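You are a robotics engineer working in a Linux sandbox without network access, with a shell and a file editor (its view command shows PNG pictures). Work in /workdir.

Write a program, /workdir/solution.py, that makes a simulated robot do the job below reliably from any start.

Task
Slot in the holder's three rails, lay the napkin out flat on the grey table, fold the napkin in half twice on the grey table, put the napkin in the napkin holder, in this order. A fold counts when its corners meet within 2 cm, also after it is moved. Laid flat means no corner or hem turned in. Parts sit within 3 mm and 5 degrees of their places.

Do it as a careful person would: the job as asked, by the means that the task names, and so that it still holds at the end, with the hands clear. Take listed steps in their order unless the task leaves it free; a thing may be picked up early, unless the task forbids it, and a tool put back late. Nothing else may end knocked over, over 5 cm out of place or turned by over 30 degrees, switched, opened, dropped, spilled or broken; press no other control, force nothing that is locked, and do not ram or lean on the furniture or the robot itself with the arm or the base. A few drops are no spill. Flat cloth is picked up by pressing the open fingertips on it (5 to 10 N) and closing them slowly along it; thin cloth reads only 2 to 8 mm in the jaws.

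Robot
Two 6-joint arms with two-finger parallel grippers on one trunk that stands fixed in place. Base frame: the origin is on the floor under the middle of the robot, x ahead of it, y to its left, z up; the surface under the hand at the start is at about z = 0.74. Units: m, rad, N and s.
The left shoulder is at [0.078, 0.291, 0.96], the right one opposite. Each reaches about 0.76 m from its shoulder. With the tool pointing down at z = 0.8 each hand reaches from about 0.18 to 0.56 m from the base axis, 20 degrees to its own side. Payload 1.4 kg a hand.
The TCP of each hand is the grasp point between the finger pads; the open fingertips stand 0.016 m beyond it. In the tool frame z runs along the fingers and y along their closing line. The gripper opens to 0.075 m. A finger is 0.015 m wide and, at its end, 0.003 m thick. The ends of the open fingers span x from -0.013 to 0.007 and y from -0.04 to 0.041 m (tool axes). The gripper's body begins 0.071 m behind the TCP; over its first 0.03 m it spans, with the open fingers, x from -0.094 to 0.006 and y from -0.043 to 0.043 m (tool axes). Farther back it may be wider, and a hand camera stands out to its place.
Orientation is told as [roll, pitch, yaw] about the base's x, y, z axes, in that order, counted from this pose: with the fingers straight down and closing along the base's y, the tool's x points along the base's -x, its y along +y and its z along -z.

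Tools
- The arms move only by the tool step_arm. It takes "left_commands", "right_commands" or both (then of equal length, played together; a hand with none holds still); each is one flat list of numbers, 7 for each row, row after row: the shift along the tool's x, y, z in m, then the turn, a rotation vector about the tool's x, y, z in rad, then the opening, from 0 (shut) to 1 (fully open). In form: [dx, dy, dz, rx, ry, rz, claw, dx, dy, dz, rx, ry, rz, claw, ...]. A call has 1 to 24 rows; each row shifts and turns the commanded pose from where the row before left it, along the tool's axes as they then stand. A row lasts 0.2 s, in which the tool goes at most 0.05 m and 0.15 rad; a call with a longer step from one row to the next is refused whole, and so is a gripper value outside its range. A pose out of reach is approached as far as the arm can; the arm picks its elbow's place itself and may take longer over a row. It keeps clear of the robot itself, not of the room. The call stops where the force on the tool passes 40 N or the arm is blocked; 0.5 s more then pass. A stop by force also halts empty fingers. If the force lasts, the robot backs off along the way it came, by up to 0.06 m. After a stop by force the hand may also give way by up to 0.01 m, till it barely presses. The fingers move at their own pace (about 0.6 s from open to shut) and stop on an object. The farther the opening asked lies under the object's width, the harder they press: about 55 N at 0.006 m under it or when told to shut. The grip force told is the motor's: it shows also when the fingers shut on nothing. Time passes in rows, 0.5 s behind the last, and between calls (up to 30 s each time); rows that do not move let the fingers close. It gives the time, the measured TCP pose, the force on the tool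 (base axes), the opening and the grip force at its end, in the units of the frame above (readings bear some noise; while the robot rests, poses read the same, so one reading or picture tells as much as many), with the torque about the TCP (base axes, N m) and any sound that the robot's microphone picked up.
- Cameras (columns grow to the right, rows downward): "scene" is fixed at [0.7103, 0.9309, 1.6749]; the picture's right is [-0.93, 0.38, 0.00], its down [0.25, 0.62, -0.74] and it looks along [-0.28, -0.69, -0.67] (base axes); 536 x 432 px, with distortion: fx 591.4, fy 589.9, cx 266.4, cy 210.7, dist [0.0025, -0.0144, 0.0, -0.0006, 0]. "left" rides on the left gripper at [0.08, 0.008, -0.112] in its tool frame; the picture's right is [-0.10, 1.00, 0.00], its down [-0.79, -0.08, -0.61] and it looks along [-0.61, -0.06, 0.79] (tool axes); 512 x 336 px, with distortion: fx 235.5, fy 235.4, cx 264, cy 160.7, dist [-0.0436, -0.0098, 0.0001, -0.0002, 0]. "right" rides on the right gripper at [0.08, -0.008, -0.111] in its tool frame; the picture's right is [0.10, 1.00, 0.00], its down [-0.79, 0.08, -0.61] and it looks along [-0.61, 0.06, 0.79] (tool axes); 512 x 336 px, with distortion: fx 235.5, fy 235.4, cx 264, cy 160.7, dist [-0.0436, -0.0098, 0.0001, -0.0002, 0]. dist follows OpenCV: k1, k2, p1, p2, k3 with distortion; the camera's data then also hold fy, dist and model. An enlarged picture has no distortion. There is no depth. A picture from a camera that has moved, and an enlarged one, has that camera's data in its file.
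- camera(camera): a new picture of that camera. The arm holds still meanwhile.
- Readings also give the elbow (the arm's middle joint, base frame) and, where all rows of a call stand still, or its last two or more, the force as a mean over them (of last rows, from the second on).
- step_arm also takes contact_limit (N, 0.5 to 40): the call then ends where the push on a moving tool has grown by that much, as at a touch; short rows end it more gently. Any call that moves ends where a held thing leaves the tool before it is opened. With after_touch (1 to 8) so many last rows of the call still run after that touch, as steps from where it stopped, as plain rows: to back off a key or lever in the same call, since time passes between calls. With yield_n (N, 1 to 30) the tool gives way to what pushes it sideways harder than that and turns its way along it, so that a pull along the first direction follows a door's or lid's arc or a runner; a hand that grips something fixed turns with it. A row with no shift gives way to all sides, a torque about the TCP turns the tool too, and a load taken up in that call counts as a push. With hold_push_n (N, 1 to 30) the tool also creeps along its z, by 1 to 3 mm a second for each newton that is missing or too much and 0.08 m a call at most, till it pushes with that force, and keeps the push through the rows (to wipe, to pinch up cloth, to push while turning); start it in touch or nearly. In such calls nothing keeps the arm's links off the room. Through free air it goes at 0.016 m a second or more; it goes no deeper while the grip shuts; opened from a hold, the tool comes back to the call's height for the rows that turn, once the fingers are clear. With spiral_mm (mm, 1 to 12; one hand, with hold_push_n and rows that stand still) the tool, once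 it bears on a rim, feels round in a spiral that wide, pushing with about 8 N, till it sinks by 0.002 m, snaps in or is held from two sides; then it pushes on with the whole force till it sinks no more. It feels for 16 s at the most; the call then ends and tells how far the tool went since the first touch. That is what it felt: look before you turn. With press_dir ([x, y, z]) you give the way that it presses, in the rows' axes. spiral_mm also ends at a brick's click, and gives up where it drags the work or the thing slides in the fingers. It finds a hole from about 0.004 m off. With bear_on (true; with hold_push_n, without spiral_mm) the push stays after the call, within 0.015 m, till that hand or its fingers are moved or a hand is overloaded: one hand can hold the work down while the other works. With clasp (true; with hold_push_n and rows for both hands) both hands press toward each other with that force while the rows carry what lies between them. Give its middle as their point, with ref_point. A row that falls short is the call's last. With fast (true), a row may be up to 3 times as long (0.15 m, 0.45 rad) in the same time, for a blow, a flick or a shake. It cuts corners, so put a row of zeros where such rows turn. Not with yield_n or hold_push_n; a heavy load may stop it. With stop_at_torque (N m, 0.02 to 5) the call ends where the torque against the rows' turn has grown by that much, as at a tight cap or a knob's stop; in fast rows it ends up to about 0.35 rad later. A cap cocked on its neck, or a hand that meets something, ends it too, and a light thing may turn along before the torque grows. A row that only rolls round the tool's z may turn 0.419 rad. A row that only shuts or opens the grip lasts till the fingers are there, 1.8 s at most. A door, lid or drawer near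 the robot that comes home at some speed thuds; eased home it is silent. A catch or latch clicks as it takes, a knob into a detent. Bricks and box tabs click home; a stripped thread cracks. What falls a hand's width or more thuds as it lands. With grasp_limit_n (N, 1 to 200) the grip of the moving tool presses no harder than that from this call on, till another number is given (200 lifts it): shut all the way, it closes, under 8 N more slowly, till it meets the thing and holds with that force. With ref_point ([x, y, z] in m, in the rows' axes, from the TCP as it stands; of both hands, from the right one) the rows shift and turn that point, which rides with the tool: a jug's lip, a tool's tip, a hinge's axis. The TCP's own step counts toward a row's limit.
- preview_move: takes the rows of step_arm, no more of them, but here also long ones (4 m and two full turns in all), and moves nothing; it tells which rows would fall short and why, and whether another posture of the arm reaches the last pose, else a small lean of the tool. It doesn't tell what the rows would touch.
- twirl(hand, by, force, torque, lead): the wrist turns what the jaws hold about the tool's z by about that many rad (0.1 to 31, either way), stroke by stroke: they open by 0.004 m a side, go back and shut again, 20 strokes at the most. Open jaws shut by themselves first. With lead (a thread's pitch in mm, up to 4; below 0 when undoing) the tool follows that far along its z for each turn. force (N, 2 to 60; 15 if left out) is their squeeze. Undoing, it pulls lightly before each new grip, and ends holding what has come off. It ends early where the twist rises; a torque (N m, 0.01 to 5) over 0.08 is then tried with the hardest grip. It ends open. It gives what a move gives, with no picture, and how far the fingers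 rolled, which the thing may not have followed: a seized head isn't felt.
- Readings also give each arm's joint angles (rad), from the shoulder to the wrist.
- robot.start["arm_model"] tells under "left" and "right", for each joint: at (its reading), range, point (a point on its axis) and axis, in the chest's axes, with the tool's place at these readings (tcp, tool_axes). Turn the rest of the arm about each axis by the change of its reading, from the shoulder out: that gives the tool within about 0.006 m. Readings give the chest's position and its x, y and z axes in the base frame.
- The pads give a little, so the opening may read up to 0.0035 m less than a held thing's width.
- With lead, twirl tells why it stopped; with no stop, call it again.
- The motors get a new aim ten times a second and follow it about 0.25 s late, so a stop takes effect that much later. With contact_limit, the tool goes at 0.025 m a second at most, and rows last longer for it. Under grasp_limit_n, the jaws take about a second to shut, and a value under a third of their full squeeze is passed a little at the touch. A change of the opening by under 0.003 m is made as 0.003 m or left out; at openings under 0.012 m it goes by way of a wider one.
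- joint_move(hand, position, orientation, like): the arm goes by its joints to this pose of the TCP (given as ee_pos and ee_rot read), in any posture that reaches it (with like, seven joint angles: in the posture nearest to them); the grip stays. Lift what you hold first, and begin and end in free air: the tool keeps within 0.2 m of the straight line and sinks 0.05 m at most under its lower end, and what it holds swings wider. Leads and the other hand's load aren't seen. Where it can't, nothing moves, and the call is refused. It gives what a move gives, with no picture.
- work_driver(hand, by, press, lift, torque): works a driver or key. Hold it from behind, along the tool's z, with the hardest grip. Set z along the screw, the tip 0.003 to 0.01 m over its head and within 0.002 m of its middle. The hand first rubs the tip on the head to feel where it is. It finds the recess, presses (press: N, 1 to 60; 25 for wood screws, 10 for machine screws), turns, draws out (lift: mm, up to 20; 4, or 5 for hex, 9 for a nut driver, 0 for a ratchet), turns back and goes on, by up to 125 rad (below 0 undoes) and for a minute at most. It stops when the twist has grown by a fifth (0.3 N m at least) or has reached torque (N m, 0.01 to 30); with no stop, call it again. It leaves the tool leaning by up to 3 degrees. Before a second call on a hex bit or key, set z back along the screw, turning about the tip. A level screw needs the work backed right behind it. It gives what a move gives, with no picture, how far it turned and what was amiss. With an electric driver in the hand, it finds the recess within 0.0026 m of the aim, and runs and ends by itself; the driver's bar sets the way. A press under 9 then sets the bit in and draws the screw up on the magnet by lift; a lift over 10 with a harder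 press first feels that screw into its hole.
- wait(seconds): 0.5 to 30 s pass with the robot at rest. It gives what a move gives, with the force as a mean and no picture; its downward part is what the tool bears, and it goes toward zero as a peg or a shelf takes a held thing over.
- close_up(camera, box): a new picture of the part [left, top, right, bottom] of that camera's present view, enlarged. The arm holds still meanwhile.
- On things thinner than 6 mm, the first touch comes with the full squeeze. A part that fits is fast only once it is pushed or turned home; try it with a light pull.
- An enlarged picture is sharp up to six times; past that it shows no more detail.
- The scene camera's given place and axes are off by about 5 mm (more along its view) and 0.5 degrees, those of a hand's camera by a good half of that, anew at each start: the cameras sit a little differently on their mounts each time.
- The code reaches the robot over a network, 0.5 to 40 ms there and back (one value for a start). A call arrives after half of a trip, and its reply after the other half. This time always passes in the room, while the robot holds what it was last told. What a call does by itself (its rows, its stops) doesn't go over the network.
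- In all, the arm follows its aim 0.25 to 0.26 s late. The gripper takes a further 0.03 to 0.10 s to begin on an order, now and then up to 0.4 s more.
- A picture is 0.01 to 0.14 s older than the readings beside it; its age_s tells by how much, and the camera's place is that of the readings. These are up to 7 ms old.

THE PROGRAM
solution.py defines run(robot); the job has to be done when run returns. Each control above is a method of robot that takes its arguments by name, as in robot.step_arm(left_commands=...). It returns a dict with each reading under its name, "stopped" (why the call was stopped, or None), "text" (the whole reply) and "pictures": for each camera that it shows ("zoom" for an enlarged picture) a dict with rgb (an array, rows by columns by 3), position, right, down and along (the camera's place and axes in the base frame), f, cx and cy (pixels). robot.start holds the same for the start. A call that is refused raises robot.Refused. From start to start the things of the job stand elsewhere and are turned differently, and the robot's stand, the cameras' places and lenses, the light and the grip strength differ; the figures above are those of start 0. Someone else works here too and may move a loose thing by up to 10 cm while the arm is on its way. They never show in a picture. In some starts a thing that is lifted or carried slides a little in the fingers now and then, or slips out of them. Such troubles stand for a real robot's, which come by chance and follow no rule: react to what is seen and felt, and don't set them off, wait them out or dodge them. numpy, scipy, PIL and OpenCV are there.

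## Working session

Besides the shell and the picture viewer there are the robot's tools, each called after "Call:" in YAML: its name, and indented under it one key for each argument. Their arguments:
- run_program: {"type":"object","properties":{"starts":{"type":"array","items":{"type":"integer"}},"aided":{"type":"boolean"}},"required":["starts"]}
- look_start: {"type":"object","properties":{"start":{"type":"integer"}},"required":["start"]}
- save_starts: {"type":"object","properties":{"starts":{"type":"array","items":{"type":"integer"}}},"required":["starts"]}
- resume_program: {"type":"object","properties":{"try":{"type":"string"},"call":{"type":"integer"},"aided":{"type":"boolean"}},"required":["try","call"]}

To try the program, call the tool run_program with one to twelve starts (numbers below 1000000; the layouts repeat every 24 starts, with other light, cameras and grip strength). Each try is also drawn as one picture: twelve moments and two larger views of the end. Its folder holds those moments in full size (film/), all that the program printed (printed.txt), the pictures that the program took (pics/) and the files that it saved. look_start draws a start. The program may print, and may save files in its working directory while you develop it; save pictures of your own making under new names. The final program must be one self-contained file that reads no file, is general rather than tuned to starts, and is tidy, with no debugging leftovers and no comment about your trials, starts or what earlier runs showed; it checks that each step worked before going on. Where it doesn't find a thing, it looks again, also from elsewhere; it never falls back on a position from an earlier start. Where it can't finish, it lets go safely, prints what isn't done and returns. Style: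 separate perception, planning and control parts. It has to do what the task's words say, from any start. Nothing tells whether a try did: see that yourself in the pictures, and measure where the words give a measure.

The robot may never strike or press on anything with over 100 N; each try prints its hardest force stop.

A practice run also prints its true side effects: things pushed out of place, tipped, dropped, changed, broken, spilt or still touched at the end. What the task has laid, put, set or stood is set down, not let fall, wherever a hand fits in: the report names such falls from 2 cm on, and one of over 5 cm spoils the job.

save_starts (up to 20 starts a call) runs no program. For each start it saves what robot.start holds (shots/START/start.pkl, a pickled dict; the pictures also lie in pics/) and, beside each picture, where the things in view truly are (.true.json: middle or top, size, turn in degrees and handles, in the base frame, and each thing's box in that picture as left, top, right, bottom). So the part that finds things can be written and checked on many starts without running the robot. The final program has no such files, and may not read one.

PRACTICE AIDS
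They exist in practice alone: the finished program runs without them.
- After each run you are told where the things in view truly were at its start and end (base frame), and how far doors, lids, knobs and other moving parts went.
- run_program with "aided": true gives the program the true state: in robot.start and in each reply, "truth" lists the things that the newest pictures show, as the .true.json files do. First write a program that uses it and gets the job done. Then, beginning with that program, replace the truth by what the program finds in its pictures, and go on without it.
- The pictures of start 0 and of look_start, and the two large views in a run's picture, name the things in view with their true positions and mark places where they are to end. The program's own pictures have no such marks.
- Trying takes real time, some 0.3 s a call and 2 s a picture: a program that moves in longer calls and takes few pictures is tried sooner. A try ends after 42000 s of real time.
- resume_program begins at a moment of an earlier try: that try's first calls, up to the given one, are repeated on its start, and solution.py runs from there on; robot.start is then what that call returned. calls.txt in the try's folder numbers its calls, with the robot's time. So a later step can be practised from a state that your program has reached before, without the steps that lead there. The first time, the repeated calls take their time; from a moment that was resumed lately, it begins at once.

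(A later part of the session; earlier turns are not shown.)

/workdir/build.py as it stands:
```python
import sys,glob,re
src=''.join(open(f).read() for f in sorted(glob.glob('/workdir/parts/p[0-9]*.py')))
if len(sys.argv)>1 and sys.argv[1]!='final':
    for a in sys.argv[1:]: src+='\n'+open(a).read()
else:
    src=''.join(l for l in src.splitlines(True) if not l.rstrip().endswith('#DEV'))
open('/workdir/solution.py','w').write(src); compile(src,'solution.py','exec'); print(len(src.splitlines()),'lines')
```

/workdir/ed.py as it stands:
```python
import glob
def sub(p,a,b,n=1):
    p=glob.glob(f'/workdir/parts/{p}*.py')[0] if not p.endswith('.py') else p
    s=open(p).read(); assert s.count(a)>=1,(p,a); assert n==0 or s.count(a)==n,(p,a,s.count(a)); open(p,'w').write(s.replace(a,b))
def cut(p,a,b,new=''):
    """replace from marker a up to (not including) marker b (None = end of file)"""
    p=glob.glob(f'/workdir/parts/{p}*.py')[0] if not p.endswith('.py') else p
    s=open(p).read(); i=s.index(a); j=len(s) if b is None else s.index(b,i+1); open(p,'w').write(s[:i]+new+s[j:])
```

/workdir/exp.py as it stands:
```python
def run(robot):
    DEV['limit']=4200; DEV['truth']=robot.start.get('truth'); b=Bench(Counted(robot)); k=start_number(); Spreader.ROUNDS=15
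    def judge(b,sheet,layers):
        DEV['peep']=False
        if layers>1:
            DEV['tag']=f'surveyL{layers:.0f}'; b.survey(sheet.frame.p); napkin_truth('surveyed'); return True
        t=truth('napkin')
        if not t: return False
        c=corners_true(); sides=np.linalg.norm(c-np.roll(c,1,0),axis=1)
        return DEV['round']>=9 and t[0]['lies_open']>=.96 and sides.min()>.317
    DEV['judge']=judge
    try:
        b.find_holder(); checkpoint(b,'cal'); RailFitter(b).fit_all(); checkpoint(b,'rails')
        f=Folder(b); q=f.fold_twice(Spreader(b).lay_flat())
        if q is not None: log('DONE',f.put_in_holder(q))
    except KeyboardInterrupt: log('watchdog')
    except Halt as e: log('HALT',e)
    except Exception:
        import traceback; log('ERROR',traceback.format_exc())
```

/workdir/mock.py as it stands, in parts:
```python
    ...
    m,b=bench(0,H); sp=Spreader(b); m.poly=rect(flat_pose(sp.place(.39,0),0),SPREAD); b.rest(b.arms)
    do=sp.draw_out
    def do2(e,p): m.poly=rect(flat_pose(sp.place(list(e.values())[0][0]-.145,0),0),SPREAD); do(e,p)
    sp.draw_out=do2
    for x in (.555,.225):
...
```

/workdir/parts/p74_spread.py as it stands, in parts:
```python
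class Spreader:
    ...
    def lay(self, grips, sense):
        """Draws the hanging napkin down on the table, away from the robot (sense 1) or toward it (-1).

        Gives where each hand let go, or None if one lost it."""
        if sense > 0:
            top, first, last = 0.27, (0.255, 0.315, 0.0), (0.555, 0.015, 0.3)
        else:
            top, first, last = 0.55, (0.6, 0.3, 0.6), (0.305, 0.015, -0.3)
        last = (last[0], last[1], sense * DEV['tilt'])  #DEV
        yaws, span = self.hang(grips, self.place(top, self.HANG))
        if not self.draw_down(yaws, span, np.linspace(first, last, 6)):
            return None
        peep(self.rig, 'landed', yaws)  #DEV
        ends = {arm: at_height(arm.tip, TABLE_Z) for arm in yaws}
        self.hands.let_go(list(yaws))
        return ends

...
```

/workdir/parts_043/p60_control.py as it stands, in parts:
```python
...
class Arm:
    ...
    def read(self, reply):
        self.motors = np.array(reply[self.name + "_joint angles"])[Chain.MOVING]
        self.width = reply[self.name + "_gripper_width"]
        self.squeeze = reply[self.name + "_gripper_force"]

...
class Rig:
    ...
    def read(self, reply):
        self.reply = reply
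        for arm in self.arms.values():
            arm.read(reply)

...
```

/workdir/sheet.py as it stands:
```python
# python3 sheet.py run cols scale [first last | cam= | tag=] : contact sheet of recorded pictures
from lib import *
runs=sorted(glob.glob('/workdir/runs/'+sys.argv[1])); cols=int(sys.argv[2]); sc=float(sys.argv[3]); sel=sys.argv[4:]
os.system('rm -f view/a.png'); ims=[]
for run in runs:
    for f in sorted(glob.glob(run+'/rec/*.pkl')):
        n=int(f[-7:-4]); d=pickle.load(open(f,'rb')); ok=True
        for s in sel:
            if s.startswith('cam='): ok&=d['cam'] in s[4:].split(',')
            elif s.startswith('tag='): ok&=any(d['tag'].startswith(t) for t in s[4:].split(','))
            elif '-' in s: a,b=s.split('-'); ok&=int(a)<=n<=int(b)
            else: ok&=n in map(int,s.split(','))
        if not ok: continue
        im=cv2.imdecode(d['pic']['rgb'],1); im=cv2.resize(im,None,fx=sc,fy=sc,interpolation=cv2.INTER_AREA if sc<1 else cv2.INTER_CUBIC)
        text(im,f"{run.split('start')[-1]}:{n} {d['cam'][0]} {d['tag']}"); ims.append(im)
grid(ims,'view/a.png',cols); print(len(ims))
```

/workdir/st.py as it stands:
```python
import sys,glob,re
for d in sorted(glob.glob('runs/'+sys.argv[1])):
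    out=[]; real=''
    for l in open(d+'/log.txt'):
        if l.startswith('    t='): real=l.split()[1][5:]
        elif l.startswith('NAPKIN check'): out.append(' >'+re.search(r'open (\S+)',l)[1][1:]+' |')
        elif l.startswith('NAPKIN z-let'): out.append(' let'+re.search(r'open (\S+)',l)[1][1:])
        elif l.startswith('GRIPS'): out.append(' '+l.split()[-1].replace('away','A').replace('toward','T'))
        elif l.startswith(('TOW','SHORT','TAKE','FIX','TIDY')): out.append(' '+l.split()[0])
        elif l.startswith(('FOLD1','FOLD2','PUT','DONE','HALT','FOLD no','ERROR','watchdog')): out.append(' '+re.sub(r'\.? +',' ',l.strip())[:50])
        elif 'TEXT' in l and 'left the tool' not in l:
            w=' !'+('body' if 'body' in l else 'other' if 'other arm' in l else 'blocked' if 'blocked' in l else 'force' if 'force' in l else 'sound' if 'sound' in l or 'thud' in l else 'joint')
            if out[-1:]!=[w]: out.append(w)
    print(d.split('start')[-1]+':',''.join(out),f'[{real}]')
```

```bash
cd /workdir; python - <<'EOF'
import re
s=open('mock.py').read()
s=s.replace("do=sp.draw_out","do=sp.flatten").replace("sp.draw_out=do2","sp.flatten=do2").replace("[0][0]-.145,0)","[0][0]-.145*p[0],0)")
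open('mock.py','w').write(s)
s=open('exp.py').read().replace("DEV['round']>=9 and ","").replace("ROUNDS=15","ROUNDS=7").replace("4200","2400")
open('exp.py','w').write(s)
EOF
timeout 550 python mock.py 2>&1 | grep -v "^  \|^SHEET\|^HANG" | cut -c1-220 | head -40; python build.py exp.py
```

```text
GRIPS [([0.227, 0.085], 0.6, 0.0), ([0.226, -0.249], 0.7, 0.0)] toward66:0.4
FIX ['left']
FIX ['left']
[(array([0.286 , 0.0717, 0.74  ]), 2.0), (array([ 0.2844, -0.3308,  0.74  ]), 2.0)] 57.80000000000018 0.0908356729848728 0.04916506095563102
GRIPS [([0.287, 0.083], 0.6, 0.0), ([0.287, -0.25], 0.4, 0.0)] toward66:0.1
FIX ['left']
FIX ['left']
[(array([0.2861, 0.0717, 0.74  ]), 2.0), (array([ 0.285, -0.33 ,  0.74 ]), 2.0)] 118.90000000000079 0.06436739106223882 0.04916506095563102
GRIPS [([0.617, 0.083], 0.4, 0.74)] toward66:0.4
TOW
FOLD {'left': [0.44, 0.065, 0.74, -1.57, 0.0], 'right': [0.44, -0.229, 0.74, 1.57, 0.0]}
FOLD {'left': [0.364, -0.103, 0.74, -0.55, 0.6], 'right': [0.45, -0.161, 0.74, -0.55, 0.3]}
247.59999999999542 0.026874282149156502 0.01313587089072362
True 282.69999999999385 0.026874282149156502 0.01313587089072362
GRIPS [([0.227, -0.067], 0.5, 0.0), ([0.225, -0.399], 0.5, 0.0)] toward66:0.4
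FIX ['left']
FIX ['left']
[(array([ 0.2871, -0.0789,  0.74  ]), 2.0), (array([ 0.2854, -0.4782,  0.74  ]), 2.0)] 57.20000000000017 0.0887873337488301 0.044977142837474525
GRIPS [([0.286, -0.065], 0.6, 0.0), ([0.287, -0.401], 0.6, 0.0)] toward66:0.4
FIX ['left']
FIX ['left']
[(array([ 0.2871, -0.0789,  0.74  ]), 2.0), (array([ 0.2854, -0.4782,  0.74  ]), 2.0)] 110.10000000000068 0.0887873337488301 0.044977142837474525
GRIPS [([0.615, -0.065], 0.3, 0.45)] toward66:0.4
TOW
FOLD {'left': [0.44, -0.084, 0.74, -1.57, 0.3], 'right': [0.44, -0.38, 0.74, 1.57, 0.0]}
FOLD {'left': [0.362, -0.196, 0.74, -0.55, 0.6], 'right': [0.45, -0.257, 0.74, -0.55, 0.3]}
243.7999999999955 0.029518102981714794 0.003678870565785128
True 279.6999999999939 0.029518102981714794 0.003678870565785128
GRIPS [([0.227, -0.017], 0.6, 0.0), ([0.226, -0.349], 0.7, 0.0)] toward66:0.4
FIX ['left']
FIX ['left']
[(array([ 0.2864, -0.0283,  0.74  ]), 2.0), (array([ 0.2852, -0.4282,  0.74  ]), 2.0)] 56.90000000000017 0.09862431556350021 0.047902558005152605
GRIPS [([0.287, -0.017], 0.6, 0.0), ([0.287, -0.351], 0.6, 0.0)] toward50:0.1
FIX ['left']
FIX ['left']
[(array([ 0.2865, -0.0283,  0.74  ]), 2.0), (array([ 0.2852, -0.4282,  0.74  ]), 2.0)] 110.30000000000068 0.09862431556350021 0.047902558005152605
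GRIPS [([0.617, -0.017], 0.4, 1.78)] toward66:0.4
TOW
FOLD {'left': [0.441, -0.034, 0.74, -1.57, 0.1], 'right': [0.44, -0.329, 0.74, 1.57, 0.0]}
FOLD {'left': [0.363, -0.146, 0.74, -0.55, 0.6], 'right': [0.45, -0.207, 0.74, -0.55, 0.3]}
2376 lines
```

```bash
cd /workdir; python - <<'EOF'
from ed import *
sub('p74',"(0.6, 0.3, 0.6), (0.305, 0.015, -0.3)","(0.585, 0.3, 0.5), (0.295, 0.015, -0.3)")
EOF
python build.py exp.py
```

```text
2376 lines
```

Call:
run_program:
  starts: [25,50,67,72,79,92,45,1002,1038,40]
  aided: true

```text
start 25: the program ran to its end; ended at 596 s after 479 calls; force stops 0; side effects: none; picture: runs/044_start25/film.png
truly, at the start (base frame, m): rhinestone rail middle [0.287, 0.23, 0.752], turned -85.0 degrees; rhinestone rail middle [0.336, 0.361, 0.752], turned -96.0 degrees; rhinestone rail middle [0.384, 0.341, 0.752], turned -88.0 degrees; napkin middle [0.424, -0.054, 0.756], its own corners [[0.466, -0.03, 0.741], [0.476, -0.049, 0.758], [0.451, -0.188, 0.741], [0.314, -0.009, 0.741]], 33% lying open; grey table top [0.595, 0.03, 0.74], turned -90.0 degrees; napkin holder top [0.54, 0.305, 0.748], turned -90.0 degrees; napkin holder middle [0.54, 0.305, 0.766], turned -90.0 degrees; little drawer middle [0.344, 0.555, 0.755], turned -90.0 degrees; little drawer middle [0.499, 0.515, 0.755], turned -90.0 degrees
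truly, at the end (base frame, m): rhinestone rail middle [0.539, 0.192, 0.76], turned 1.0 degrees; rhinestone rail middle [0.535, 0.422, 0.76], turned -179.0 degrees; rhinestone rail middle [0.653, 0.309, 0.76], turned 91.0 degrees; napkin middle [0.315, -0.021, 0.745], its own corners [[0.308, 0.184, 0.741], [0.456, -0.029, 0.751], [0.24, -0.242, 0.743], [0.447, -0.034, 0.744]], 45% lying open; grey table top [0.595, 0.03, 0.74], turned -90.0 degrees; napkin holder top [0.538, 0.307, 0.748], turned -89.0 degrees; napkin holder middle [0.538, 0.307, 0.766], turned -89.0 degrees; red tape gun middle [0.449, -0.476, 0.769], turned 10.0 degrees
truly, parts that move: brown carton left bottom flap turns from 90 (shut) to 0 (open) degrees: 0 at the start, 0 to 0 on the way, 0 at the end; brown carton left wall turns from 90 (shut) to 0 (open) degrees: 2 at the start, 2 to 2 on the way, 2 at the end; brown carton left top flap turns from 90 (shut) to 0 (open) degrees: 0 at the start, 0 to 0 on the way, 0 at the end; brown carton front bottom flap turns from 90 (shut) to 0 (open) degrees: 0 at the start, 0 to 0 on the way, 0 at the end

start 50: the program ran to its end; ended at 681 s after 574 calls; force stops 0; side effects: none; picture: runs/044_start50/film.png
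truly, at the start (base frame, m): rhinestone rail middle [0.294, 0.263, 0.752], turned -86.0 degrees; rhinestone rail middle [0.34, 0.225, 0.752], turned -86.0 degrees; rhinestone rail middle [0.379, 0.228, 0.752], turned -91.0 degrees; napkin middle [0.462, -0.142, 0.756], its own corners [[0.494, -0.1, 0.741], [0.538, -0.132, 0.757], [0.489, -0.286, 0.741], [0.357, -0.078, 0.741]], 32% lying open; grey table top [0.595, -0.07, 0.74], turned -90.0 degrees; napkin holder top [0.54, 0.205, 0.748], turned -90.0 degrees; little drawer middle [0.344, 0.58, 0.755], turned -90.0 degrees; little drawer middle [0.344, 0.455, 0.755], turned -90.0 degrees; chest top middle [0.505, 0.558, 0.755], turned -90.0 degrees; little drawer middle [0.499, 0.415, 0.755], turned -90.0 degrees; chest base middle [0.495, 0.73, 0.812], turned -90.0 degrees; pearl cap middle [0.305, 0.83, 0.753], turned -90.0 degrees; pearl cap middle [0.355, 0.83, 0.753], turned -90.0 degrees; grooved post middle [0.425, 0.855, 0.807], turned -90.0 degrees; pearl cap middle [0.305, 0.88, 0.753], turned -90.0 degrees; pearl cap middle [0.355, 0.88, 0.753], turned -90.0 degrees
truly, at the end (base frame, m): rhinestone rail middle [0.539, 0.092, 0.76], turned 0.0 degrees; rhinestone rail middle [0.537, 0.321, 0.76], turned 1.0 degrees; rhinestone rail middle [0.654, 0.208, 0.76], turned -89.0 degrees; napkin middle [0.487, -0.141, 0.742], its own corners [[0.362, 0.026, 0.741], [0.32, -0.302, 0.746], [0.579, -0.314, 0.742], [0.6, 0.018, 0.742]], 88% lying open; grey table top [0.595, -0.07, 0.74], turned -90.0 degrees; napkin holder top [0.539, 0.206, 0.748], turned -90.0 degrees; napkin holder middle [0.539, 0.206, 0.766], turned -90.0 degrees; red tape gun middle [0.449, -0.576, 0.769], turned 10.0 degrees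; little drawer middle [0.499, 0.415, 0.755], turned -90.0 degrees
truly, parts that move: brown carton left bottom flap turns from 90 (shut) to 0 (open) degrees: 0 at the start, 0 to 0 on the way, 0 at the end; brown carton left wall turns from 90 (shut) to 0 (open) degrees: 2 at the start, 2 to 2 on the way, 2 at the end; brown carton front bottom flap turns from 90 (shut) to 0 (open) degrees: 0 at the start, 0 to 0 on the way, 0 at the end

start 67: the program ran to its end; ended at 713 s after 620 calls; force stops 0; side effects: none; picture: runs/044_start67/film.png
truly, at the start (base frame, m): rhinestone rail middle [0.218, 0.221, 0.752], turned -90.0 degrees; rhinestone rail middle [0.263, 0.183, 0.752], turned -82.0 degrees; rhinestone rail middle [0.334, 0.199, 0.752], turned -92.0 degrees; napkin middle [0.451, -0.138, 0.757], its own corners [[0.485, -0.12, 0.741], [0.543, -0.17, 0.75], [0.474, -0.262, 0.741], [0.365, -0.045, 0.741]], 33% lying open; grey table top [0.545, -0.07, 0.74], turned -90.0 degrees; napkin holder top [0.49, 0.205, 0.748], turned -90.0 degrees; napkin holder middle [0.49, 0.205, 0.766], turned -90.0 degrees; little drawer middle [0.449, 0.415, 0.755], turned -90.0 degrees; little drawer middle [0.294, 0.455, 0.755], turned -90.0 degrees; chest top middle [0.455, 0.558, 0.755], turned -90.0 degrees; little drawer middle [0.294, 0.58, 0.755], turned -90.0 degrees
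truly, at the end (base frame, m): rhinestone rail middle [0.49, 0.091, 0.76], turned 0.0 degrees; rhinestone rail middle [0.489, 0.32, 0.76], turned 0.0 degrees; rhinestone rail middle [0.605, 0.206, 0.76], turned -90.0 degrees; napkin middle [0.453, -0.165, 0.744], its own corners [[0.609, -0.026, 0.745], [0.288, -0.018, 0.741], [0.295, -0.252, 0.741], [0.591, -0.193, 0.746]], 72% lying open; grey table top [0.545, -0.07, 0.74], turned -90.0 degrees; napkin holder top [0.49, 0.205, 0.748], turned -90.0 degrees; napkin holder middle [0.49, 0.205, 0.766], turned -90.0 degrees; red tape gun middle [0.399, -0.576, 0.769], turned 10.0 degrees; little drawer middle [0.449, 0.415, 0.755], turned -90.0 degrees
truly, parts that move: brown carton left bottom flap turns from 90 (shut) to 0 (open) degrees: 0 at the start, 0 to 0 on the way, 0 at the end; brown carton left wall turns from 90 (shut) to 0 (open) degrees: 2 at the start, 2 to 2 on the way, 2 at the end; brown carton front bottom flap turns from 90 (shut) to 0 (open) degrees: 0 at the start, 0 to 0 on the way, 0 at the end; brown carton left top flap turns from 90 (shut) to 0 (open) degrees: 0 at the start, 0 to 0 on the way, 0 at the end

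start 72: the program ran to its end; ended at 525 s after 391 calls; force stops 0; side effects: none; picture: runs/044_start72/film.png
truly, at the start (base frame, m): rhinestone rail middle [0.286, 0.281, 0.752], turned -99.0 degrees; rhinestone rail middle [0.338, 0.253, 0.752], turned 87.0 degrees; rhinestone rail middle [0.372, 0.257, 0.752], turned -89.0 degrees; napkin middle [0.458, -0.135, 0.755], its own corners [[0.472, -0.083, 0.741], [0.554, -0.101, 0.756], [0.523, -0.224, 0.741], [0.333, -0.131, 0.741]], 37% lying open; grey table top [0.595, -0.02, 0.74], turned -90.0 degrees; napkin holder top [0.54, 0.255, 0.748], turned -90.0 degrees; napkin holder middle [0.54, 0.255, 0.766], turned -90.0 degrees; little drawer middle [0.344, 0.505, 0.755], turned -90.0 degrees; little drawer middle [0.499, 0.465, 0.755], turned -90.0 degrees
truly, at the end (base frame, m): rhinestone rail middle [0.541, 0.141, 0.76], turned -180.0 degrees; rhinestone rail middle [0.538, 0.37, 0.76], turned -180.0 degrees; rhinestone rail middle [0.654, 0.256, 0.76], turned -90.0 degrees; napkin middle [0.402, -0.07, 0.744], its own corners [[0.514, 0.088, 0.741], [0.563, -0.236, 0.741], [0.263, -0.234, 0.741], [0.297, 0.083, 0.741]], 84% lying open; grey table top [0.595, -0.02, 0.74], turned -90.0 degrees; napkin holder top [0.54, 0.255, 0.748], turned -90.0 degrees; napkin holder middle [0.54, 0.255, 0.766], turned -90.0 degrees; red tape gun middle [0.449, -0.526, 0.769], turned 10.0 degrees; little drawer middle [0.344, 0.505, 0.755], turned -90.0 degrees; little drawer middle [0.499, 0.465, 0.755], turned -90.0 degrees
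truly, parts that move: brown carton left top flap turns from 90 (shut) to 0 (open) degrees: 0 at the start, 0 to 0 on the way, 0 at the end; brown carton left bottom flap turns from 90 (shut) to 0 (open) degrees: 0 at the start, 0 to 0 on the way, 0 at the end; brown carton front bottom flap turns from 90 (shut) to 0 (open) degrees: 0 at the start, 0 to 0 on the way, 0 at the end; brown carton left wall turns from 90 (shut) to 0 (open) degrees: 2 at the start, 2 to 2 on the way, 2 at the end

start 79: the program ran to its end; ended at 499 s after 372 calls; force stops 0; side effects: none; picture: runs/044_start79/film.png
truly, at the start (base frame, m): rhinestone rail middle [0.203, 0.166, 0.752], turned -91.0 degrees; rhinestone rail middle [0.236, 0.188, 0.752], turned -92.0 degrees; rhinestone rail middle [0.274, 0.16, 0.752], turned -93.0 degrees; napkin middle [0.356, -0.144, 0.757], its own corners [[0.411, -0.12, 0.741], [0.461, -0.184, 0.754], [0.333, -0.252, 0.746], [0.279, -0.039, 0.741]], 34% lying open; grey table top [0.495, -0.07, 0.74], turned -90.0 degrees; napkin holder top [0.44, 0.205, 0.748], turned -90.0 degrees; napkin holder middle [0.44, 0.205, 0.766], turned -90.0 degrees; little drawer middle [0.399, 0.415, 0.755], turned -90.0 degrees; little drawer middle [0.244, 0.455, 0.755], turned -90.0 degrees
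truly, at the end (base frame, m): rhinestone rail middle [0.439, 0.091, 0.76], turned 0.0 degrees; rhinestone rail middle [0.439, 0.321, 0.76], turned 0.0 degrees; rhinestone rail middle [0.555, 0.205, 0.76], turned -90.0 degrees; napkin middle [0.42, 0.208, 0.758], its own corners [[0.51, 0.146, 0.75], [0.44, 0.139, 0.749], [0.509, 0.13, 0.749], [0.507, 0.152, 0.75]], 26% lying open; grey table top [0.495, -0.07, 0.74], turned -90.0 degrees; napkin holder top [0.44, 0.206, 0.748], turned -90.0 degrees; napkin holder middle [0.44, 0.206, 0.766], turned -90.0 degrees; red tape gun middle [0.349, -0.576, 0.769], turned 10.0 degrees; little drawer middle [0.399, 0.415, 0.755], turned -90.0 degrees; little drawer middle [0.244, 0.455, 0.755], turned -90.0 degrees; brown carton left wall middle [0.345, -0.765, 0.748], turned to 2.0 degrees (shut 90.0, open 0.0); brown carton left bottom flap middle [0.258, -0.765, 0.748], turned to 0.0 degrees (shut 90.0, open 0.0); chest top middle [0.405, 0.558, 0.755], turned -90.0 degrees; brown carton left top flap middle [0.432, -0.765, 0.748], turned to 0.0 degrees (shut 90.0, open 0.0); brown carton middle [0.345, -0.79, 0.742], turned -90.0 degrees; brown carton front bottom flap middle [0.254, -0.79, 0.742], turned to 0.0 degrees (shut 90.0, open 0.0)
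truly, parts that move: brown carton left bottom flap turns from 90 (shut) to 0 (open) degrees: 0 at the start, 0 to 0 on the way, 0 at the end; brown carton left wall turns from 90 (shut) to 0 (open) degrees: 2 at the start, 2 to 2 on the way, 2 at the end; brown carton left top flap turns from 90 (shut) to 0 (open) degrees: 0 at the start, 0 to 0 on the way, 0 at the end; brown carton front bottom flap turns from 90 (shut) to 0 (open) degrees: 0 at the start, 0 to 0 on the way, 0 at the end

start 92: the program ran to its end; ended at 703 s after 585 calls; force stops 0; side effects: none; picture: runs/044_start92/film.png
truly, at the start (base frame, m): rhinestone rail middle [0.284, 0.218, 0.752], turned -99.0 degrees; rhinestone rail middle [0.335, 0.21, 0.752], turned -90.0 degrees; rhinestone rail middle [0.379, 0.223, 0.752], turned -84.0 degrees; napkin middle [0.494, -0.183, 0.758], its own corners [[0.523, -0.132, 0.741], [0.594, -0.175, 0.741], [0.49, -0.309, 0.741], [0.362, -0.108, 0.741]], 35% lying open; grey table top [0.595, -0.07, 0.74], turned -90.0 degrees; napkin holder top [0.54, 0.205, 0.748], turned -90.0 degrees; little drawer middle [0.344, 0.58, 0.755], turned -90.0 degrees; little drawer middle [0.344, 0.455, 0.755], turned -90.0 degrees; chest top middle [0.505, 0.558, 0.755], turned -90.0 degrees; little drawer middle [0.499, 0.415, 0.755], turned -90.0 degrees; chest base middle [0.495, 0.73, 0.812], turned -90.0 degrees; pearl cap middle [0.305, 0.83, 0.753], turned -90.0 degrees; pearl cap middle [0.355, 0.83, 0.753], turned -90.0 degrees; grooved post middle [0.425, 0.855, 0.807], turned -90.0 degrees; pearl cap middle [0.305, 0.88, 0.753], turned -90.0 degrees; pearl cap middle [0.355, 0.88, 0.753], turned -90.0 degrees
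truly, at the end (base frame, m): rhinestone rail middle [0.539, 0.091, 0.76], turned 0.0 degrees; rhinestone rail middle [0.537, 0.32, 0.76], turned 1.0 degrees; rhinestone rail middle [0.653, 0.206, 0.76], turned -90.0 degrees; napkin middle [0.4, -0.138, 0.742], its own corners [[0.526, 0.031, 0.741], [0.57, -0.297, 0.743], [0.244, -0.305, 0.744], [0.225, 0.009, 0.734]], 92% lying open; grey table top [0.595, -0.07, 0.74], turned -90.0 degrees; napkin holder top [0.538, 0.205, 0.748], turned -90.0 degrees; red tape gun middle [0.449, -0.576, 0.769], turned 10.0 degrees; napkin holder middle [0.538, 0.205, 0.766], turned -90.0 degrees
truly, parts that move: brown carton left bottom flap turns from 90 (shut) to 0 (open) degrees: 0 at the start, 0 to 0 on the way, 0 at the end; brown carton left wall turns from 90 (shut) to 0 (open) degrees: 2 at the start, 2 to 2 on the way, 2 at the end; brown carton front bottom flap turns from 90 (shut) to 0 (open) degrees: 0 at the start, 0 to 0 on the way, 0 at the end; brown carton left top flap turns from 90 (shut) to 0 (open) degrees: 0 at the start, 0 to 0 on the way, 0 at the end

start 45: the program ran to its end; ended at 623 s after 478 calls; force stops 0; side effects: none; picture: runs/044_start45/film.png
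truly, at the start (base frame, m): rhinestone rail middle [0.302, 0.084, 0.752], turned 91.0 degrees; rhinestone rail middle [0.333, 0.155, 0.752], turned -90.0 degrees; rhinestone rail middle [0.378, 0.103, 0.752], turned 93.0 degrees; napkin middle [0.406, -0.195, 0.757], its own corners [[0.448, -0.163, 0.741], [0.479, -0.184, 0.766], [0.408, -0.353, 0.741], [0.323, -0.108, 0.741]], 34% lying open; grey table top [0.595, -0.12, 0.74], turned -90.0 degrees; napkin holder top [0.54, 0.155, 0.748], turned -90.0 degrees; napkin holder middle [0.54, 0.155, 0.766], turned -90.0 degrees; little drawer middle [0.344, 0.405, 0.755], turned -90.0 degrees; little drawer middle [0.499, 0.365, 0.755], turned -90.0 degrees; little drawer middle [0.344, 0.53, 0.755], turned -90.0 degrees
truly, at the end (base frame, m): rhinestone rail middle [0.654, 0.157, 0.76], turned 90.0 degrees; rhinestone rail middle [0.538, 0.041, 0.76], turned 0.0 degrees; rhinestone rail middle [0.539, 0.272, 0.76], turned 180.0 degrees; napkin middle [0.36, -0.15, 0.742], its own corners [[0.486, 0.029, 0.741], [0.267, -0.071, 0.752], [0.232, -0.334, 0.712], [0.524, -0.265, 0.741]], 83% lying open; grey table top [0.595, -0.12, 0.74], turned -90.0 degrees; napkin holder top [0.539, 0.156, 0.748], turned -90.0 degrees; napkin holder middle [0.539, 0.156, 0.766], turned -90.0 degrees; red tape gun middle [0.449, -0.626, 0.769], turned 10.0 degrees
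truly, parts that move: brown carton left bottom flap turns from 90 (shut) to 0 (open) degrees: 0 at the start, 0 to 0 on the way, 0 at the end; brown carton left wall turns from 90 (shut) to 0 (open) degrees: 2 at the start, 2 to 2 on the way, 2 at the end; brown carton front bottom flap turns from 90 (shut) to 0 (open) degrees: 0 at the start, 0 to 0 on the way, 0 at the end

start 1002: the program ran to its end; ended at 551 s after 447 calls; force stops 0; side effects: none; picture: runs/044_start1002/film.png
truly, at the start (base frame, m): rhinestone rail middle [0.264, 0.147, 0.752], turned 85.0 degrees; rhinestone rail middle [0.327, 0.24, 0.752], turned 79.0 degrees; rhinestone rail middle [0.381, 0.214, 0.752], turned -87.0 degrees; napkin middle [0.459, -0.144, 0.755], its own corners [[0.508, -0.11, 0.741], [0.546, -0.179, 0.751], [0.445, -0.303, 0.741], [0.383, -0.04, 0.741]], 37% lying open; grey table top [0.595, -0.07, 0.74], turned -90.0 degrees; napkin holder top [0.54, 0.205, 0.748], turned -90.0 degrees; napkin holder middle [0.54, 0.205, 0.766], turned -90.0 degrees; little drawer middle [0.344, 0.455, 0.755], turned -90.0 degrees; little drawer middle [0.499, 0.415, 0.755], turned -90.0 degrees; little drawer middle [0.344, 0.58, 0.755], turned -90.0 degrees; chest top middle [0.505, 0.558, 0.755], turned -90.0 degrees
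truly, at the end (base frame, m): rhinestone rail middle [0.539, 0.092, 0.76], turned -179.0 degrees; rhinestone rail middle [0.536, 0.321, 0.76], turned -180.0 degrees; rhinestone rail middle [0.653, 0.208, 0.76], turned -89.0 degrees; napkin middle [0.519, -0.142, 0.748], its own corners [[0.598, 0.042, 0.745], [0.502, -0.221, 0.747], [0.451, -0.212, 0.746], [0.415, -0.077, 0.743]], 43% lying open; grey table top [0.595, -0.07, 0.74], turned -90.0 degrees; napkin holder top [0.538, 0.207, 0.748], turned -89.0 degrees; napkin holder middle [0.538, 0.207, 0.766], turned -89.0 degrees; red tape gun middle [0.449, -0.576, 0.769], turned 10.0 degrees; little drawer middle [0.499, 0.415, 0.755], turned -90.0 degrees
truly, parts that move: brown carton left wall turns from 90 (shut) to 0 (open) degrees: 2 at the start, 2 to 2 on the way, 2 at the end; brown carton left bottom flap turns from 90 (shut) to 0 (open) degrees: 0 at the start, 0 to 0 on the way, 0 at the end; brown carton front bottom flap turns from 90 (shut) to 0 (open) degrees: 0 at the start, 0 to 0 on the way, 0 at the end

start 1038: the program ran to its end; ended at 416 s after 298 calls; force stops 0; side effects: none; picture: runs/044_start1038/film.png
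truly, at the start (base frame, m): rhinestone rail middle [0.229, 0.191, 0.752], turned 97.0 degrees; rhinestone rail middle [0.286, 0.133, 0.752], turned -93.0 degrees; rhinestone rail middle [0.339, 0.021, 0.752], turned -90.0 degrees; napkin middle [0.435, -0.24, 0.757], its own corners [[0.47, -0.215, 0.741], [0.519, -0.275, 0.741], [0.443, -0.365, 0.741], [0.34, -0.149, 0.742]], 32% lying open; grey table top [0.545, -0.17, 0.74], turned -90.0 degrees; napkin holder top [0.49, 0.105, 0.748], turned -90.0 degrees; napkin holder middle [0.49, 0.105, 0.766], turned -90.0 degrees; little drawer middle [0.294, 0.355, 0.755], turned -90.0 degrees; little drawer middle [0.449, 0.315, 0.755], turned -90.0 degrees
truly, at the end (base frame, m): rhinestone rail middle [0.489, -0.009, 0.76], turned 180.0 degrees; rhinestone rail middle [0.489, 0.221, 0.76], turned 0.0 degrees; rhinestone rail middle [0.605, 0.106, 0.76], turned -90.0 degrees; napkin middle [0.491, 0.105, 0.758], its own corners [[0.55, 0.032, 0.768], [0.551, 0.07, 0.749], [0.559, 0.046, 0.749], [0.566, 0.067, 0.763]], 23% lying open; grey table top [0.545, -0.17, 0.74], turned -90.0 degrees; napkin holder top [0.49, 0.105, 0.748], turned -90.0 degrees; little drawer middle [0.449, 0.315, 0.755], turned -90.0 degrees; napkin holder middle [0.49, 0.105, 0.766], turned -90.0 degrees; chest top middle [0.455, 0.458, 0.755], turned -90.0 degrees; little drawer middle [0.294, 0.355, 0.755], turned -90.0 degrees; chest leaflet middle [0.694, 0.48, 0.873], turned -90.0 degrees; little drawer middle [0.294, 0.48, 0.755], turned -90.0 degrees; chest base middle [0.445, 0.63, 0.812], turned -90.0 degrees

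start 40: the program ran to its end; ended at 561 s after 417 calls; force stops 0; side effects: none; picture: runs/044_start40/film.png
truly, at the start (base frame, m): rhinestone rail middle [0.233, 0.21, 0.752], turned -84.0 degrees; rhinestone rail middle [0.288, 0.223, 0.752], turned -90.0 degrees; rhinestone rail middle [0.325, 0.177, 0.752], turned -93.0 degrees; napkin middle [0.432, -0.159, 0.753], its own corners [[0.449, -0.101, 0.741], [0.521, -0.107, 0.751], [0.525, -0.273, 0.741], [0.31, -0.131, 0.741]], 36% lying open; grey table top [0.545, -0.07, 0.74], turned -90.0 degrees; napkin holder top [0.49, 0.205, 0.748], turned -90.0 degrees; napkin holder middle [0.49, 0.205, 0.766], turned -90.0 degrees; little drawer middle [0.449, 0.415, 0.755], turned -90.0 degrees; little drawer middle [0.294, 0.455, 0.755], turned -90.0 degrees
truly, at the end (base frame, m): rhinestone rail middle [0.489, 0.091, 0.76], turned 0.0 degrees; rhinestone rail middle [0.488, 0.321, 0.76], turned 0.0 degrees; rhinestone rail middle [0.605, 0.207, 0.76], turned -90.0 degrees; napkin middle [0.496, -0.14, 0.743], its own corners [[0.404, 0.027, 0.743], [0.601, 0.021, 0.741], [0.565, -0.306, 0.741], [0.401, -0.303, 0.741]], 73% lying open; grey table top [0.545, -0.07, 0.74], turned -90.0 degrees; napkin holder top [0.489, 0.206, 0.748], turned -90.0 degrees; napkin holder middle [0.489, 0.206, 0.766], turned -90.0 degrees; red tape gun middle [0.399, -0.576, 0.769], turned 10.0 degrees; little drawer middle [0.449, 0.415, 0.755], turned -90.0 degrees
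truly, parts that move: brown carton left bottom flap turns from 90 (shut) to 0 (open) degrees: 0 at the start, 0 to 0 on the way, 0 at the end; brown carton left wall turns from 90 (shut) to 0 (open) degrees: 2 at the start, 2 to 2 on the way, 2 at the end; brown carton front bottom flap turns from 90 (shut) to 0 (open) degrees: 0 at the start, 0 to 0 on the way, 0 at the end; brown carton left top flap turns from 90 (shut) to 0 (open) degrees: 0 at the start, 0 to 0 on the way, 0 at the end
```

```bash
cd /workdir; python st.py '044_start*'
```

```text
1002:  >.37 | T50:0.4 let.84 FIX let.85 FIX >.86 | A66:0.4 let.78 FIX let.87 FIX >.88 | T50:0.1 let.89 FIX let.89 FIX >.89 | T50:0.4 let.85 FIX let.88 FIX >.87 | T50:0.4 TOW >.32 | T66:0.1 >.23 | A50:0.4 HALT the napkin is not laid out flat [882]
1038:  >.32 | T50:0.4 let.93 FIX let.98 FIX !body >.98 | !body >.51 | FOLD1 xy gaps [ 5 34 326 326 328 329.] !other >.26 | FOLD2 xy gaps [16 35 38 40 47 49.] >.23 | PUT xy gaps [15 17 22 25 38 38.] DONE True [610]
25:  >.33 | A50:0.1 let.34 FIX let.35 FIX >.36 | T50:0.1 >.52 | A50:0.1 >.67 | T50:0.1 >.69 | T50:0.1 TOW >.32 | A50:0.1 let.4 FIX let.42 FIX >.43 | T50:0.4 !other let.39 FIX !other let.41 FIX HALT the napkin is not laid out flat [950]
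40:  >.36 | A66:0.4 >.51 | T66:0.4 >.58 | A66:0.4 let.65 FIX let.66 FIX >.65 | T66:0.1 >.7 | A66:0.1 let.8 FIX let.83 FIX >.83 | T66:0.1 let.76 FIX let.75 FIX >.75 | A66:0.1 let.68 FIX let.71 FIX HALT the napkin is not laid out flat [897]
45:  >.34 | A66:0.1 let.47 FIX let.52 FIX >.52 | T66:0.4 >.66 | T66:0.4 let.48 FIX let.52 FIX >.54 | A50:0.4 let.82 FIX let.85 FIX >.87 | T66:0.4 >.85 | A50:0.1 >.91 | T66:0.4 let.77 FIX let.81 FIX HALT the napkin is not laid out flat [992]
50:  >.32 | A66:0.1 let.79 FIX let.8 FIX >.8 | T66:0.4 let.93 FIX let.98 FIX >.98 | A66:0.1 let.86 FIX let.9 FIX >.9 | T50:0.1 let.89 FIX let.94 FIX >.94 | A50:0.1 let.82 FIX let.83 FIX >.82 | T50:0.4 let.85 FIX let.87 FIX >.87 | A50:0.1 let.86 FIX let.88 FIX HALT the napkin is not laid out flat [948]
67:  >.33 | A66:0.4 let.53 FIX let.52 FIX >.52 | T66:0.1 !other !joint let.76 FIX !other let.76 FIX !other >.76 | A66:0.1 let.65 FIX let.68 FIX >.68 | T50:0.1 let.73 FIX !other let.76 FIX >.77 | A66:0.4 let.79 FIX let.79 FIX >.79 | T66:0.1 let.66 FIX !other let.66 FIX !other >.66 | A50:0.4 HALT the napkin is not laid out flat [964]
72:  >.37 | T50:0.4 let.35 FIX !other let.37 FIX >.4 | A66:0.4 >.75 | T66:0.4 >.8 | A66:0.1 >.84 | T66:0.1 let.86 FIX let.87 FIX >.88 | A50:0.4 let.89 FIX let.93 FIX >.93 | T66:0.4 HALT the napkin is not laid out flat [821]
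79:  >.34 | T50:0.1 let.84 FIX let.88 FIX >.88 | A50:0.4 let.0 FIX let.0 FIX >.0 | !body >.52 | FOLD1 xy gaps [ 3 8 329 332 333 336.] !joint >.27 | FOLD2 xy gaps [ 6 18 21 65 67 71.] >.26 | PUT xy gaps [ 7 16 22 68 70 70.] DONE True [750]
92:  >.35 | T50:0.1 let.68 FIX !other let.77 FIX !other >.77 | A66:0.4 let.8 FIX let.82 FIX >.83 | T66:0.4 let.86 FIX let.94 FIX >.94 | A66:0.1 let.8 FIX let.88 FIX >.87 | T50:0.1 let.91 FIX let.92 FIX >.94 | A50:0.4 let.89 FIX let.89 FIX >.89 | T66:0.4 let.86 FIX let.91 FIX HALT the napkin is not laid out flat [1056]
```

```bash
cd /workdir; python zc.py '044_start50' z-let,z-check 6 0.0017 1:19 && echo ok
```

```text
18
ok
```

View /workdir/view/a.png

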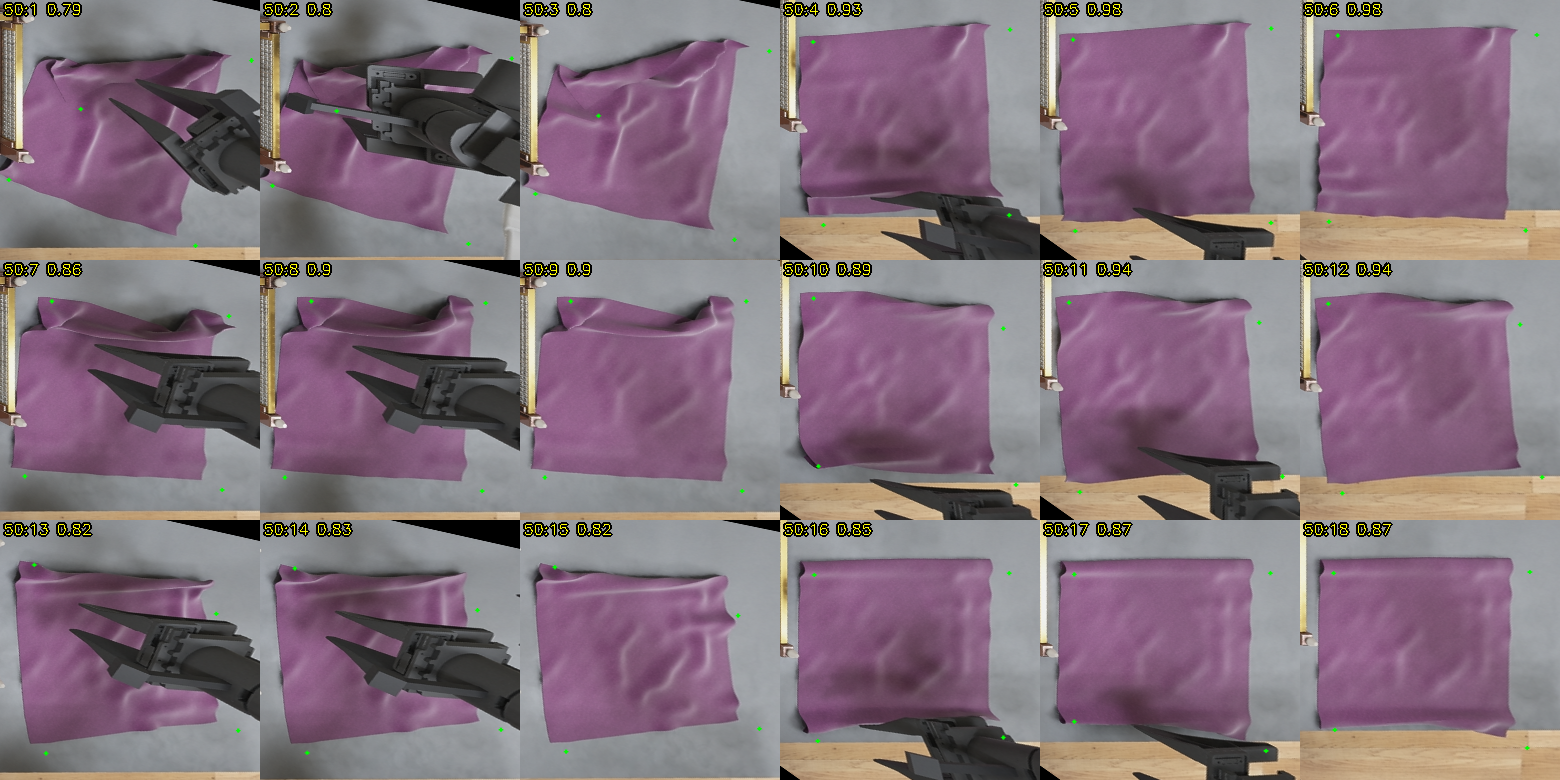

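```bash
cd /workdir; grep -n "pic .*\(landed\|tab\|pressed\|drawn\)\|GRIPS\|FIX\|  tab\|slips" runs/044_start50/log.txt | grep -v "pic .* left" | awk '/GRIPS/{n++} n==3||n==5' | cut -c1-150 | cut -d: -f2-
```

```text
GRIPS [([0.563, 0.032], 0.8, 0.4), ([0.561, -0.301], 0.8, 0.0)] away66:0.1
  slips {'left': np.float64(2.6), 'right': np.float64(-1.6)}
  slips {'left': np.float64(-2.5)}
  pic 110 right landed
  tab left [63. -9.  0.]
  pic 113 right tab
  tab right [29. -0.  0.]
FIX ['right']
  pic 114 right pressed
  slips {'right': [2.5, 4.3, -2.9]}
  pic 115 right drawn
  tab left [64. -8.  0.]
  pic 118 right tab
  tab right [59.  2.  0.]
FIX ['right']
  pic 119 right pressed
  slips {'right': [5.8, 2.2, -1.6]}
  pic 120 right drawn
GRIPS [([0.553, 0.037], 1.0, 0.32), ([0.545, -0.292], 1.5, 0.0)] away50:0.1
  slips {'left': np.float64(0.6), 'right': np.float64(4.3)}
  pic 156 right landed
  tab left [ 53. -12.   0.]
  pic 159 right tab
  tab right [ 25. -27.   0.]
FIX ['right']
  pic 160 right pressed
  slips {'right': [-5.5, -1.5, -1.9]}
  pic 161 right drawn
  tab left [ 59. -20.   0.]
  pic 164 right tab
  tab right [ 50. -31.   0.]
FIX ['right']
  pic 165 right pressed
  slips {'right': [-6.7, -3.0, -1.9]}
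  pic 166 right drawn
```

```bash
cd /workdir; python zc.py '044_start92,044_start1002,044_start72,044_start45,044_start40,044_start67' z-check 6 0.0018 1:7 && echo ok
```

```text
36
ok
```

View /workdir/view/a.png

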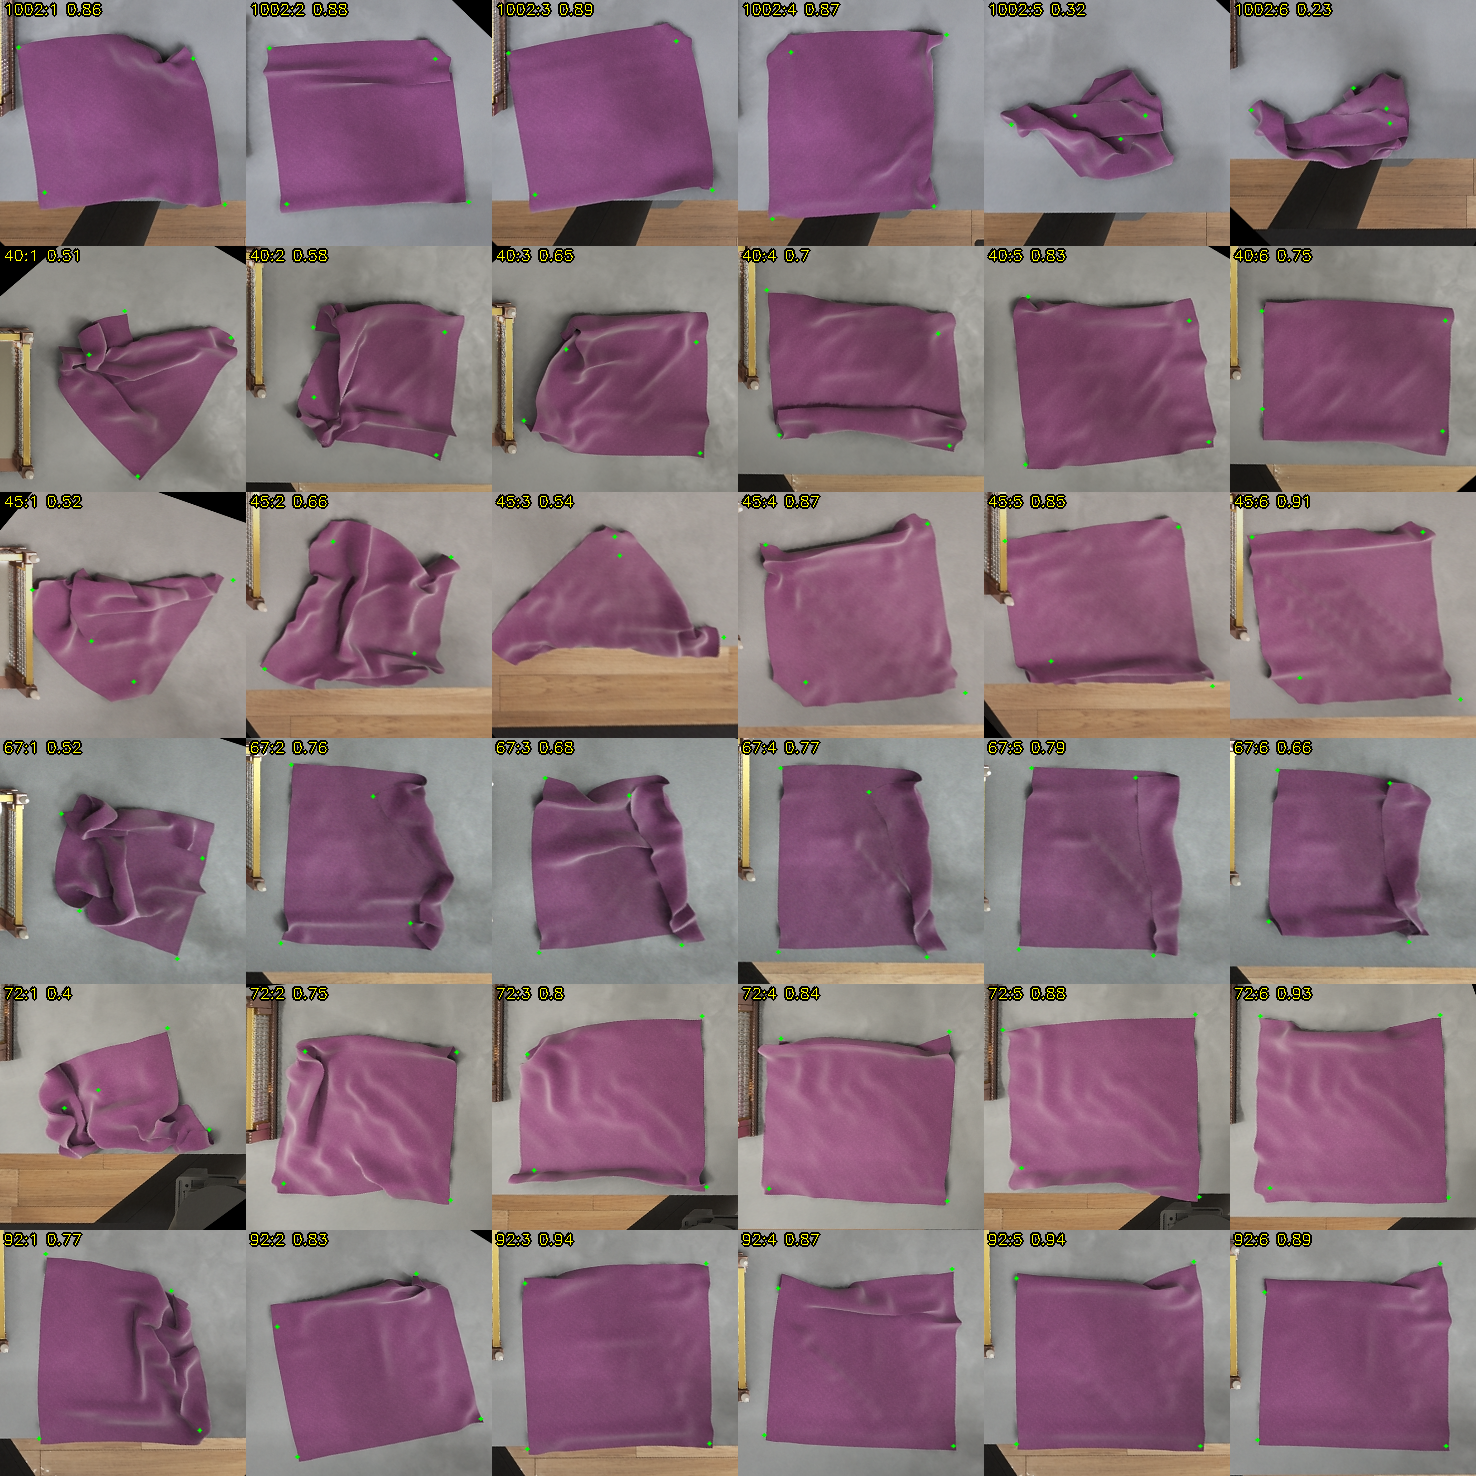

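```bash
cd /workdir
grep -h "NAPKIN check\|GRIPS\|CHECKP" runs/044_start1002/log.txt | cut -c1-200 | sed -n 3,18p;  grep -h "NAPKIN check\|GRIPS\|CHECKP" runs/044_start45/log.txt | cut -c1-200 | sed -n 15,24p; python sheet.py 044_start1002 4 0.75 tag=hover | tail -1
```

```text
NAPKIN check1 open 0.37 top 0.793 [[508, -110, 741], [546, -179, 751], [445, -303, 741], [383, -40, 741]] sides [143.  79. 160. 270.]
CHECKPOINT round_141 call 141
GRIPS [([0.387, -0.042], 1.0, 0.0), ([0.446, -0.303], 0.7, 0.0)] toward50:0.4
NAPKIN check1 open 0.86 top 0.772 [[526, 74, 748], [504, -236, 741], [242, -293, 742], [263, 31, 741]] sides [267. 311. 268. 325.]
CHECKPOINT round_206 call 206
GRIPS [([0.535, 0.076], 1.1, 0.16), ([0.531, -0.225], 1.3, 0.0)] away66:0.4
NAPKIN check1 open 0.88 top 0.757 [[611, 38, 745], [591, -258, 741], [339, -319, 751], [330, 9, 741]] sides [283. 297. 259. 328.]
CHECKPOINT round_264 call 264
GRIPS [([0.317, 0.005], 1.4, 0.0), ([0.338, -0.322], 1.8, 0.0)] toward50:0.1
NAPKIN check1 open 0.89 top 0.767 [[514, 79, 746], [534, -220, 741], [266, -285, 741], [258, 34, 741]] sides [260. 300. 276. 319.]
CHECKPOINT round_317 call 317
GRIPS [([0.505, 0.07], 2.3, 0.26), ([0.228, 0.029], 1.5, 0.32)] toward50:0.4
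NAPKIN check1 open 0.87 top 0.77 [[233, 17, 742], [532, -16, 741], [564, -296, 743], [255, -273, 741]] sides [291. 301. 282. 310.]
CHECKPOINT round_375 call 375
GRIPS [([0.244, 0.011], 2.0, 0.0), ([0.259, -0.294], 2.0, 0.0)] toward50:0.4
NAPKIN check1 open 0.32 top 0.78 [[406, 10, 741], [430, -234, 759], [422, -104, 741], [381, -187, 743]] sides [199. 246. 131.  93.]
NAPKIN check1 open 0.87 top 0.767 [[580, -32, 741], [333, -104, 741], [314, -391, 741], [618, -323, 741]] sides [293. 257. 288. 312.]
CHECKPOINT round_354 call 354
GRIPS [([0.344, -0.062], 4.5, 0.0), ([0.314, -0.396], 4.5, 0.0)] toward66:0.4
NAPKIN check1 open 0.85 top 0.771 [[509, 25, 741], [293, -58, 741], [249, -347, 742], [534, -287, 741]] sides [313. 231. 292. 291.]
CHECKPOINT round_383 call 383
GRIPS [([0.511, 0.007], 2.3, 0.16), ([0.55, -0.291], 2.6, 0.0)] away50:0.1
NAPKIN check1 open 0.91 top 0.759 [[579, 6, 741], [326, -80, 741], [292, -361, 747], [588, -301, 741]] sides [307. 267. 283. 302.]
CHECKPOINT round_423 call 423
GRIPS [([0.337, -0.033], 2.4, 0.0), ([0.287, -0.372], 1.5, 0.0)] toward66:0.4
14
```

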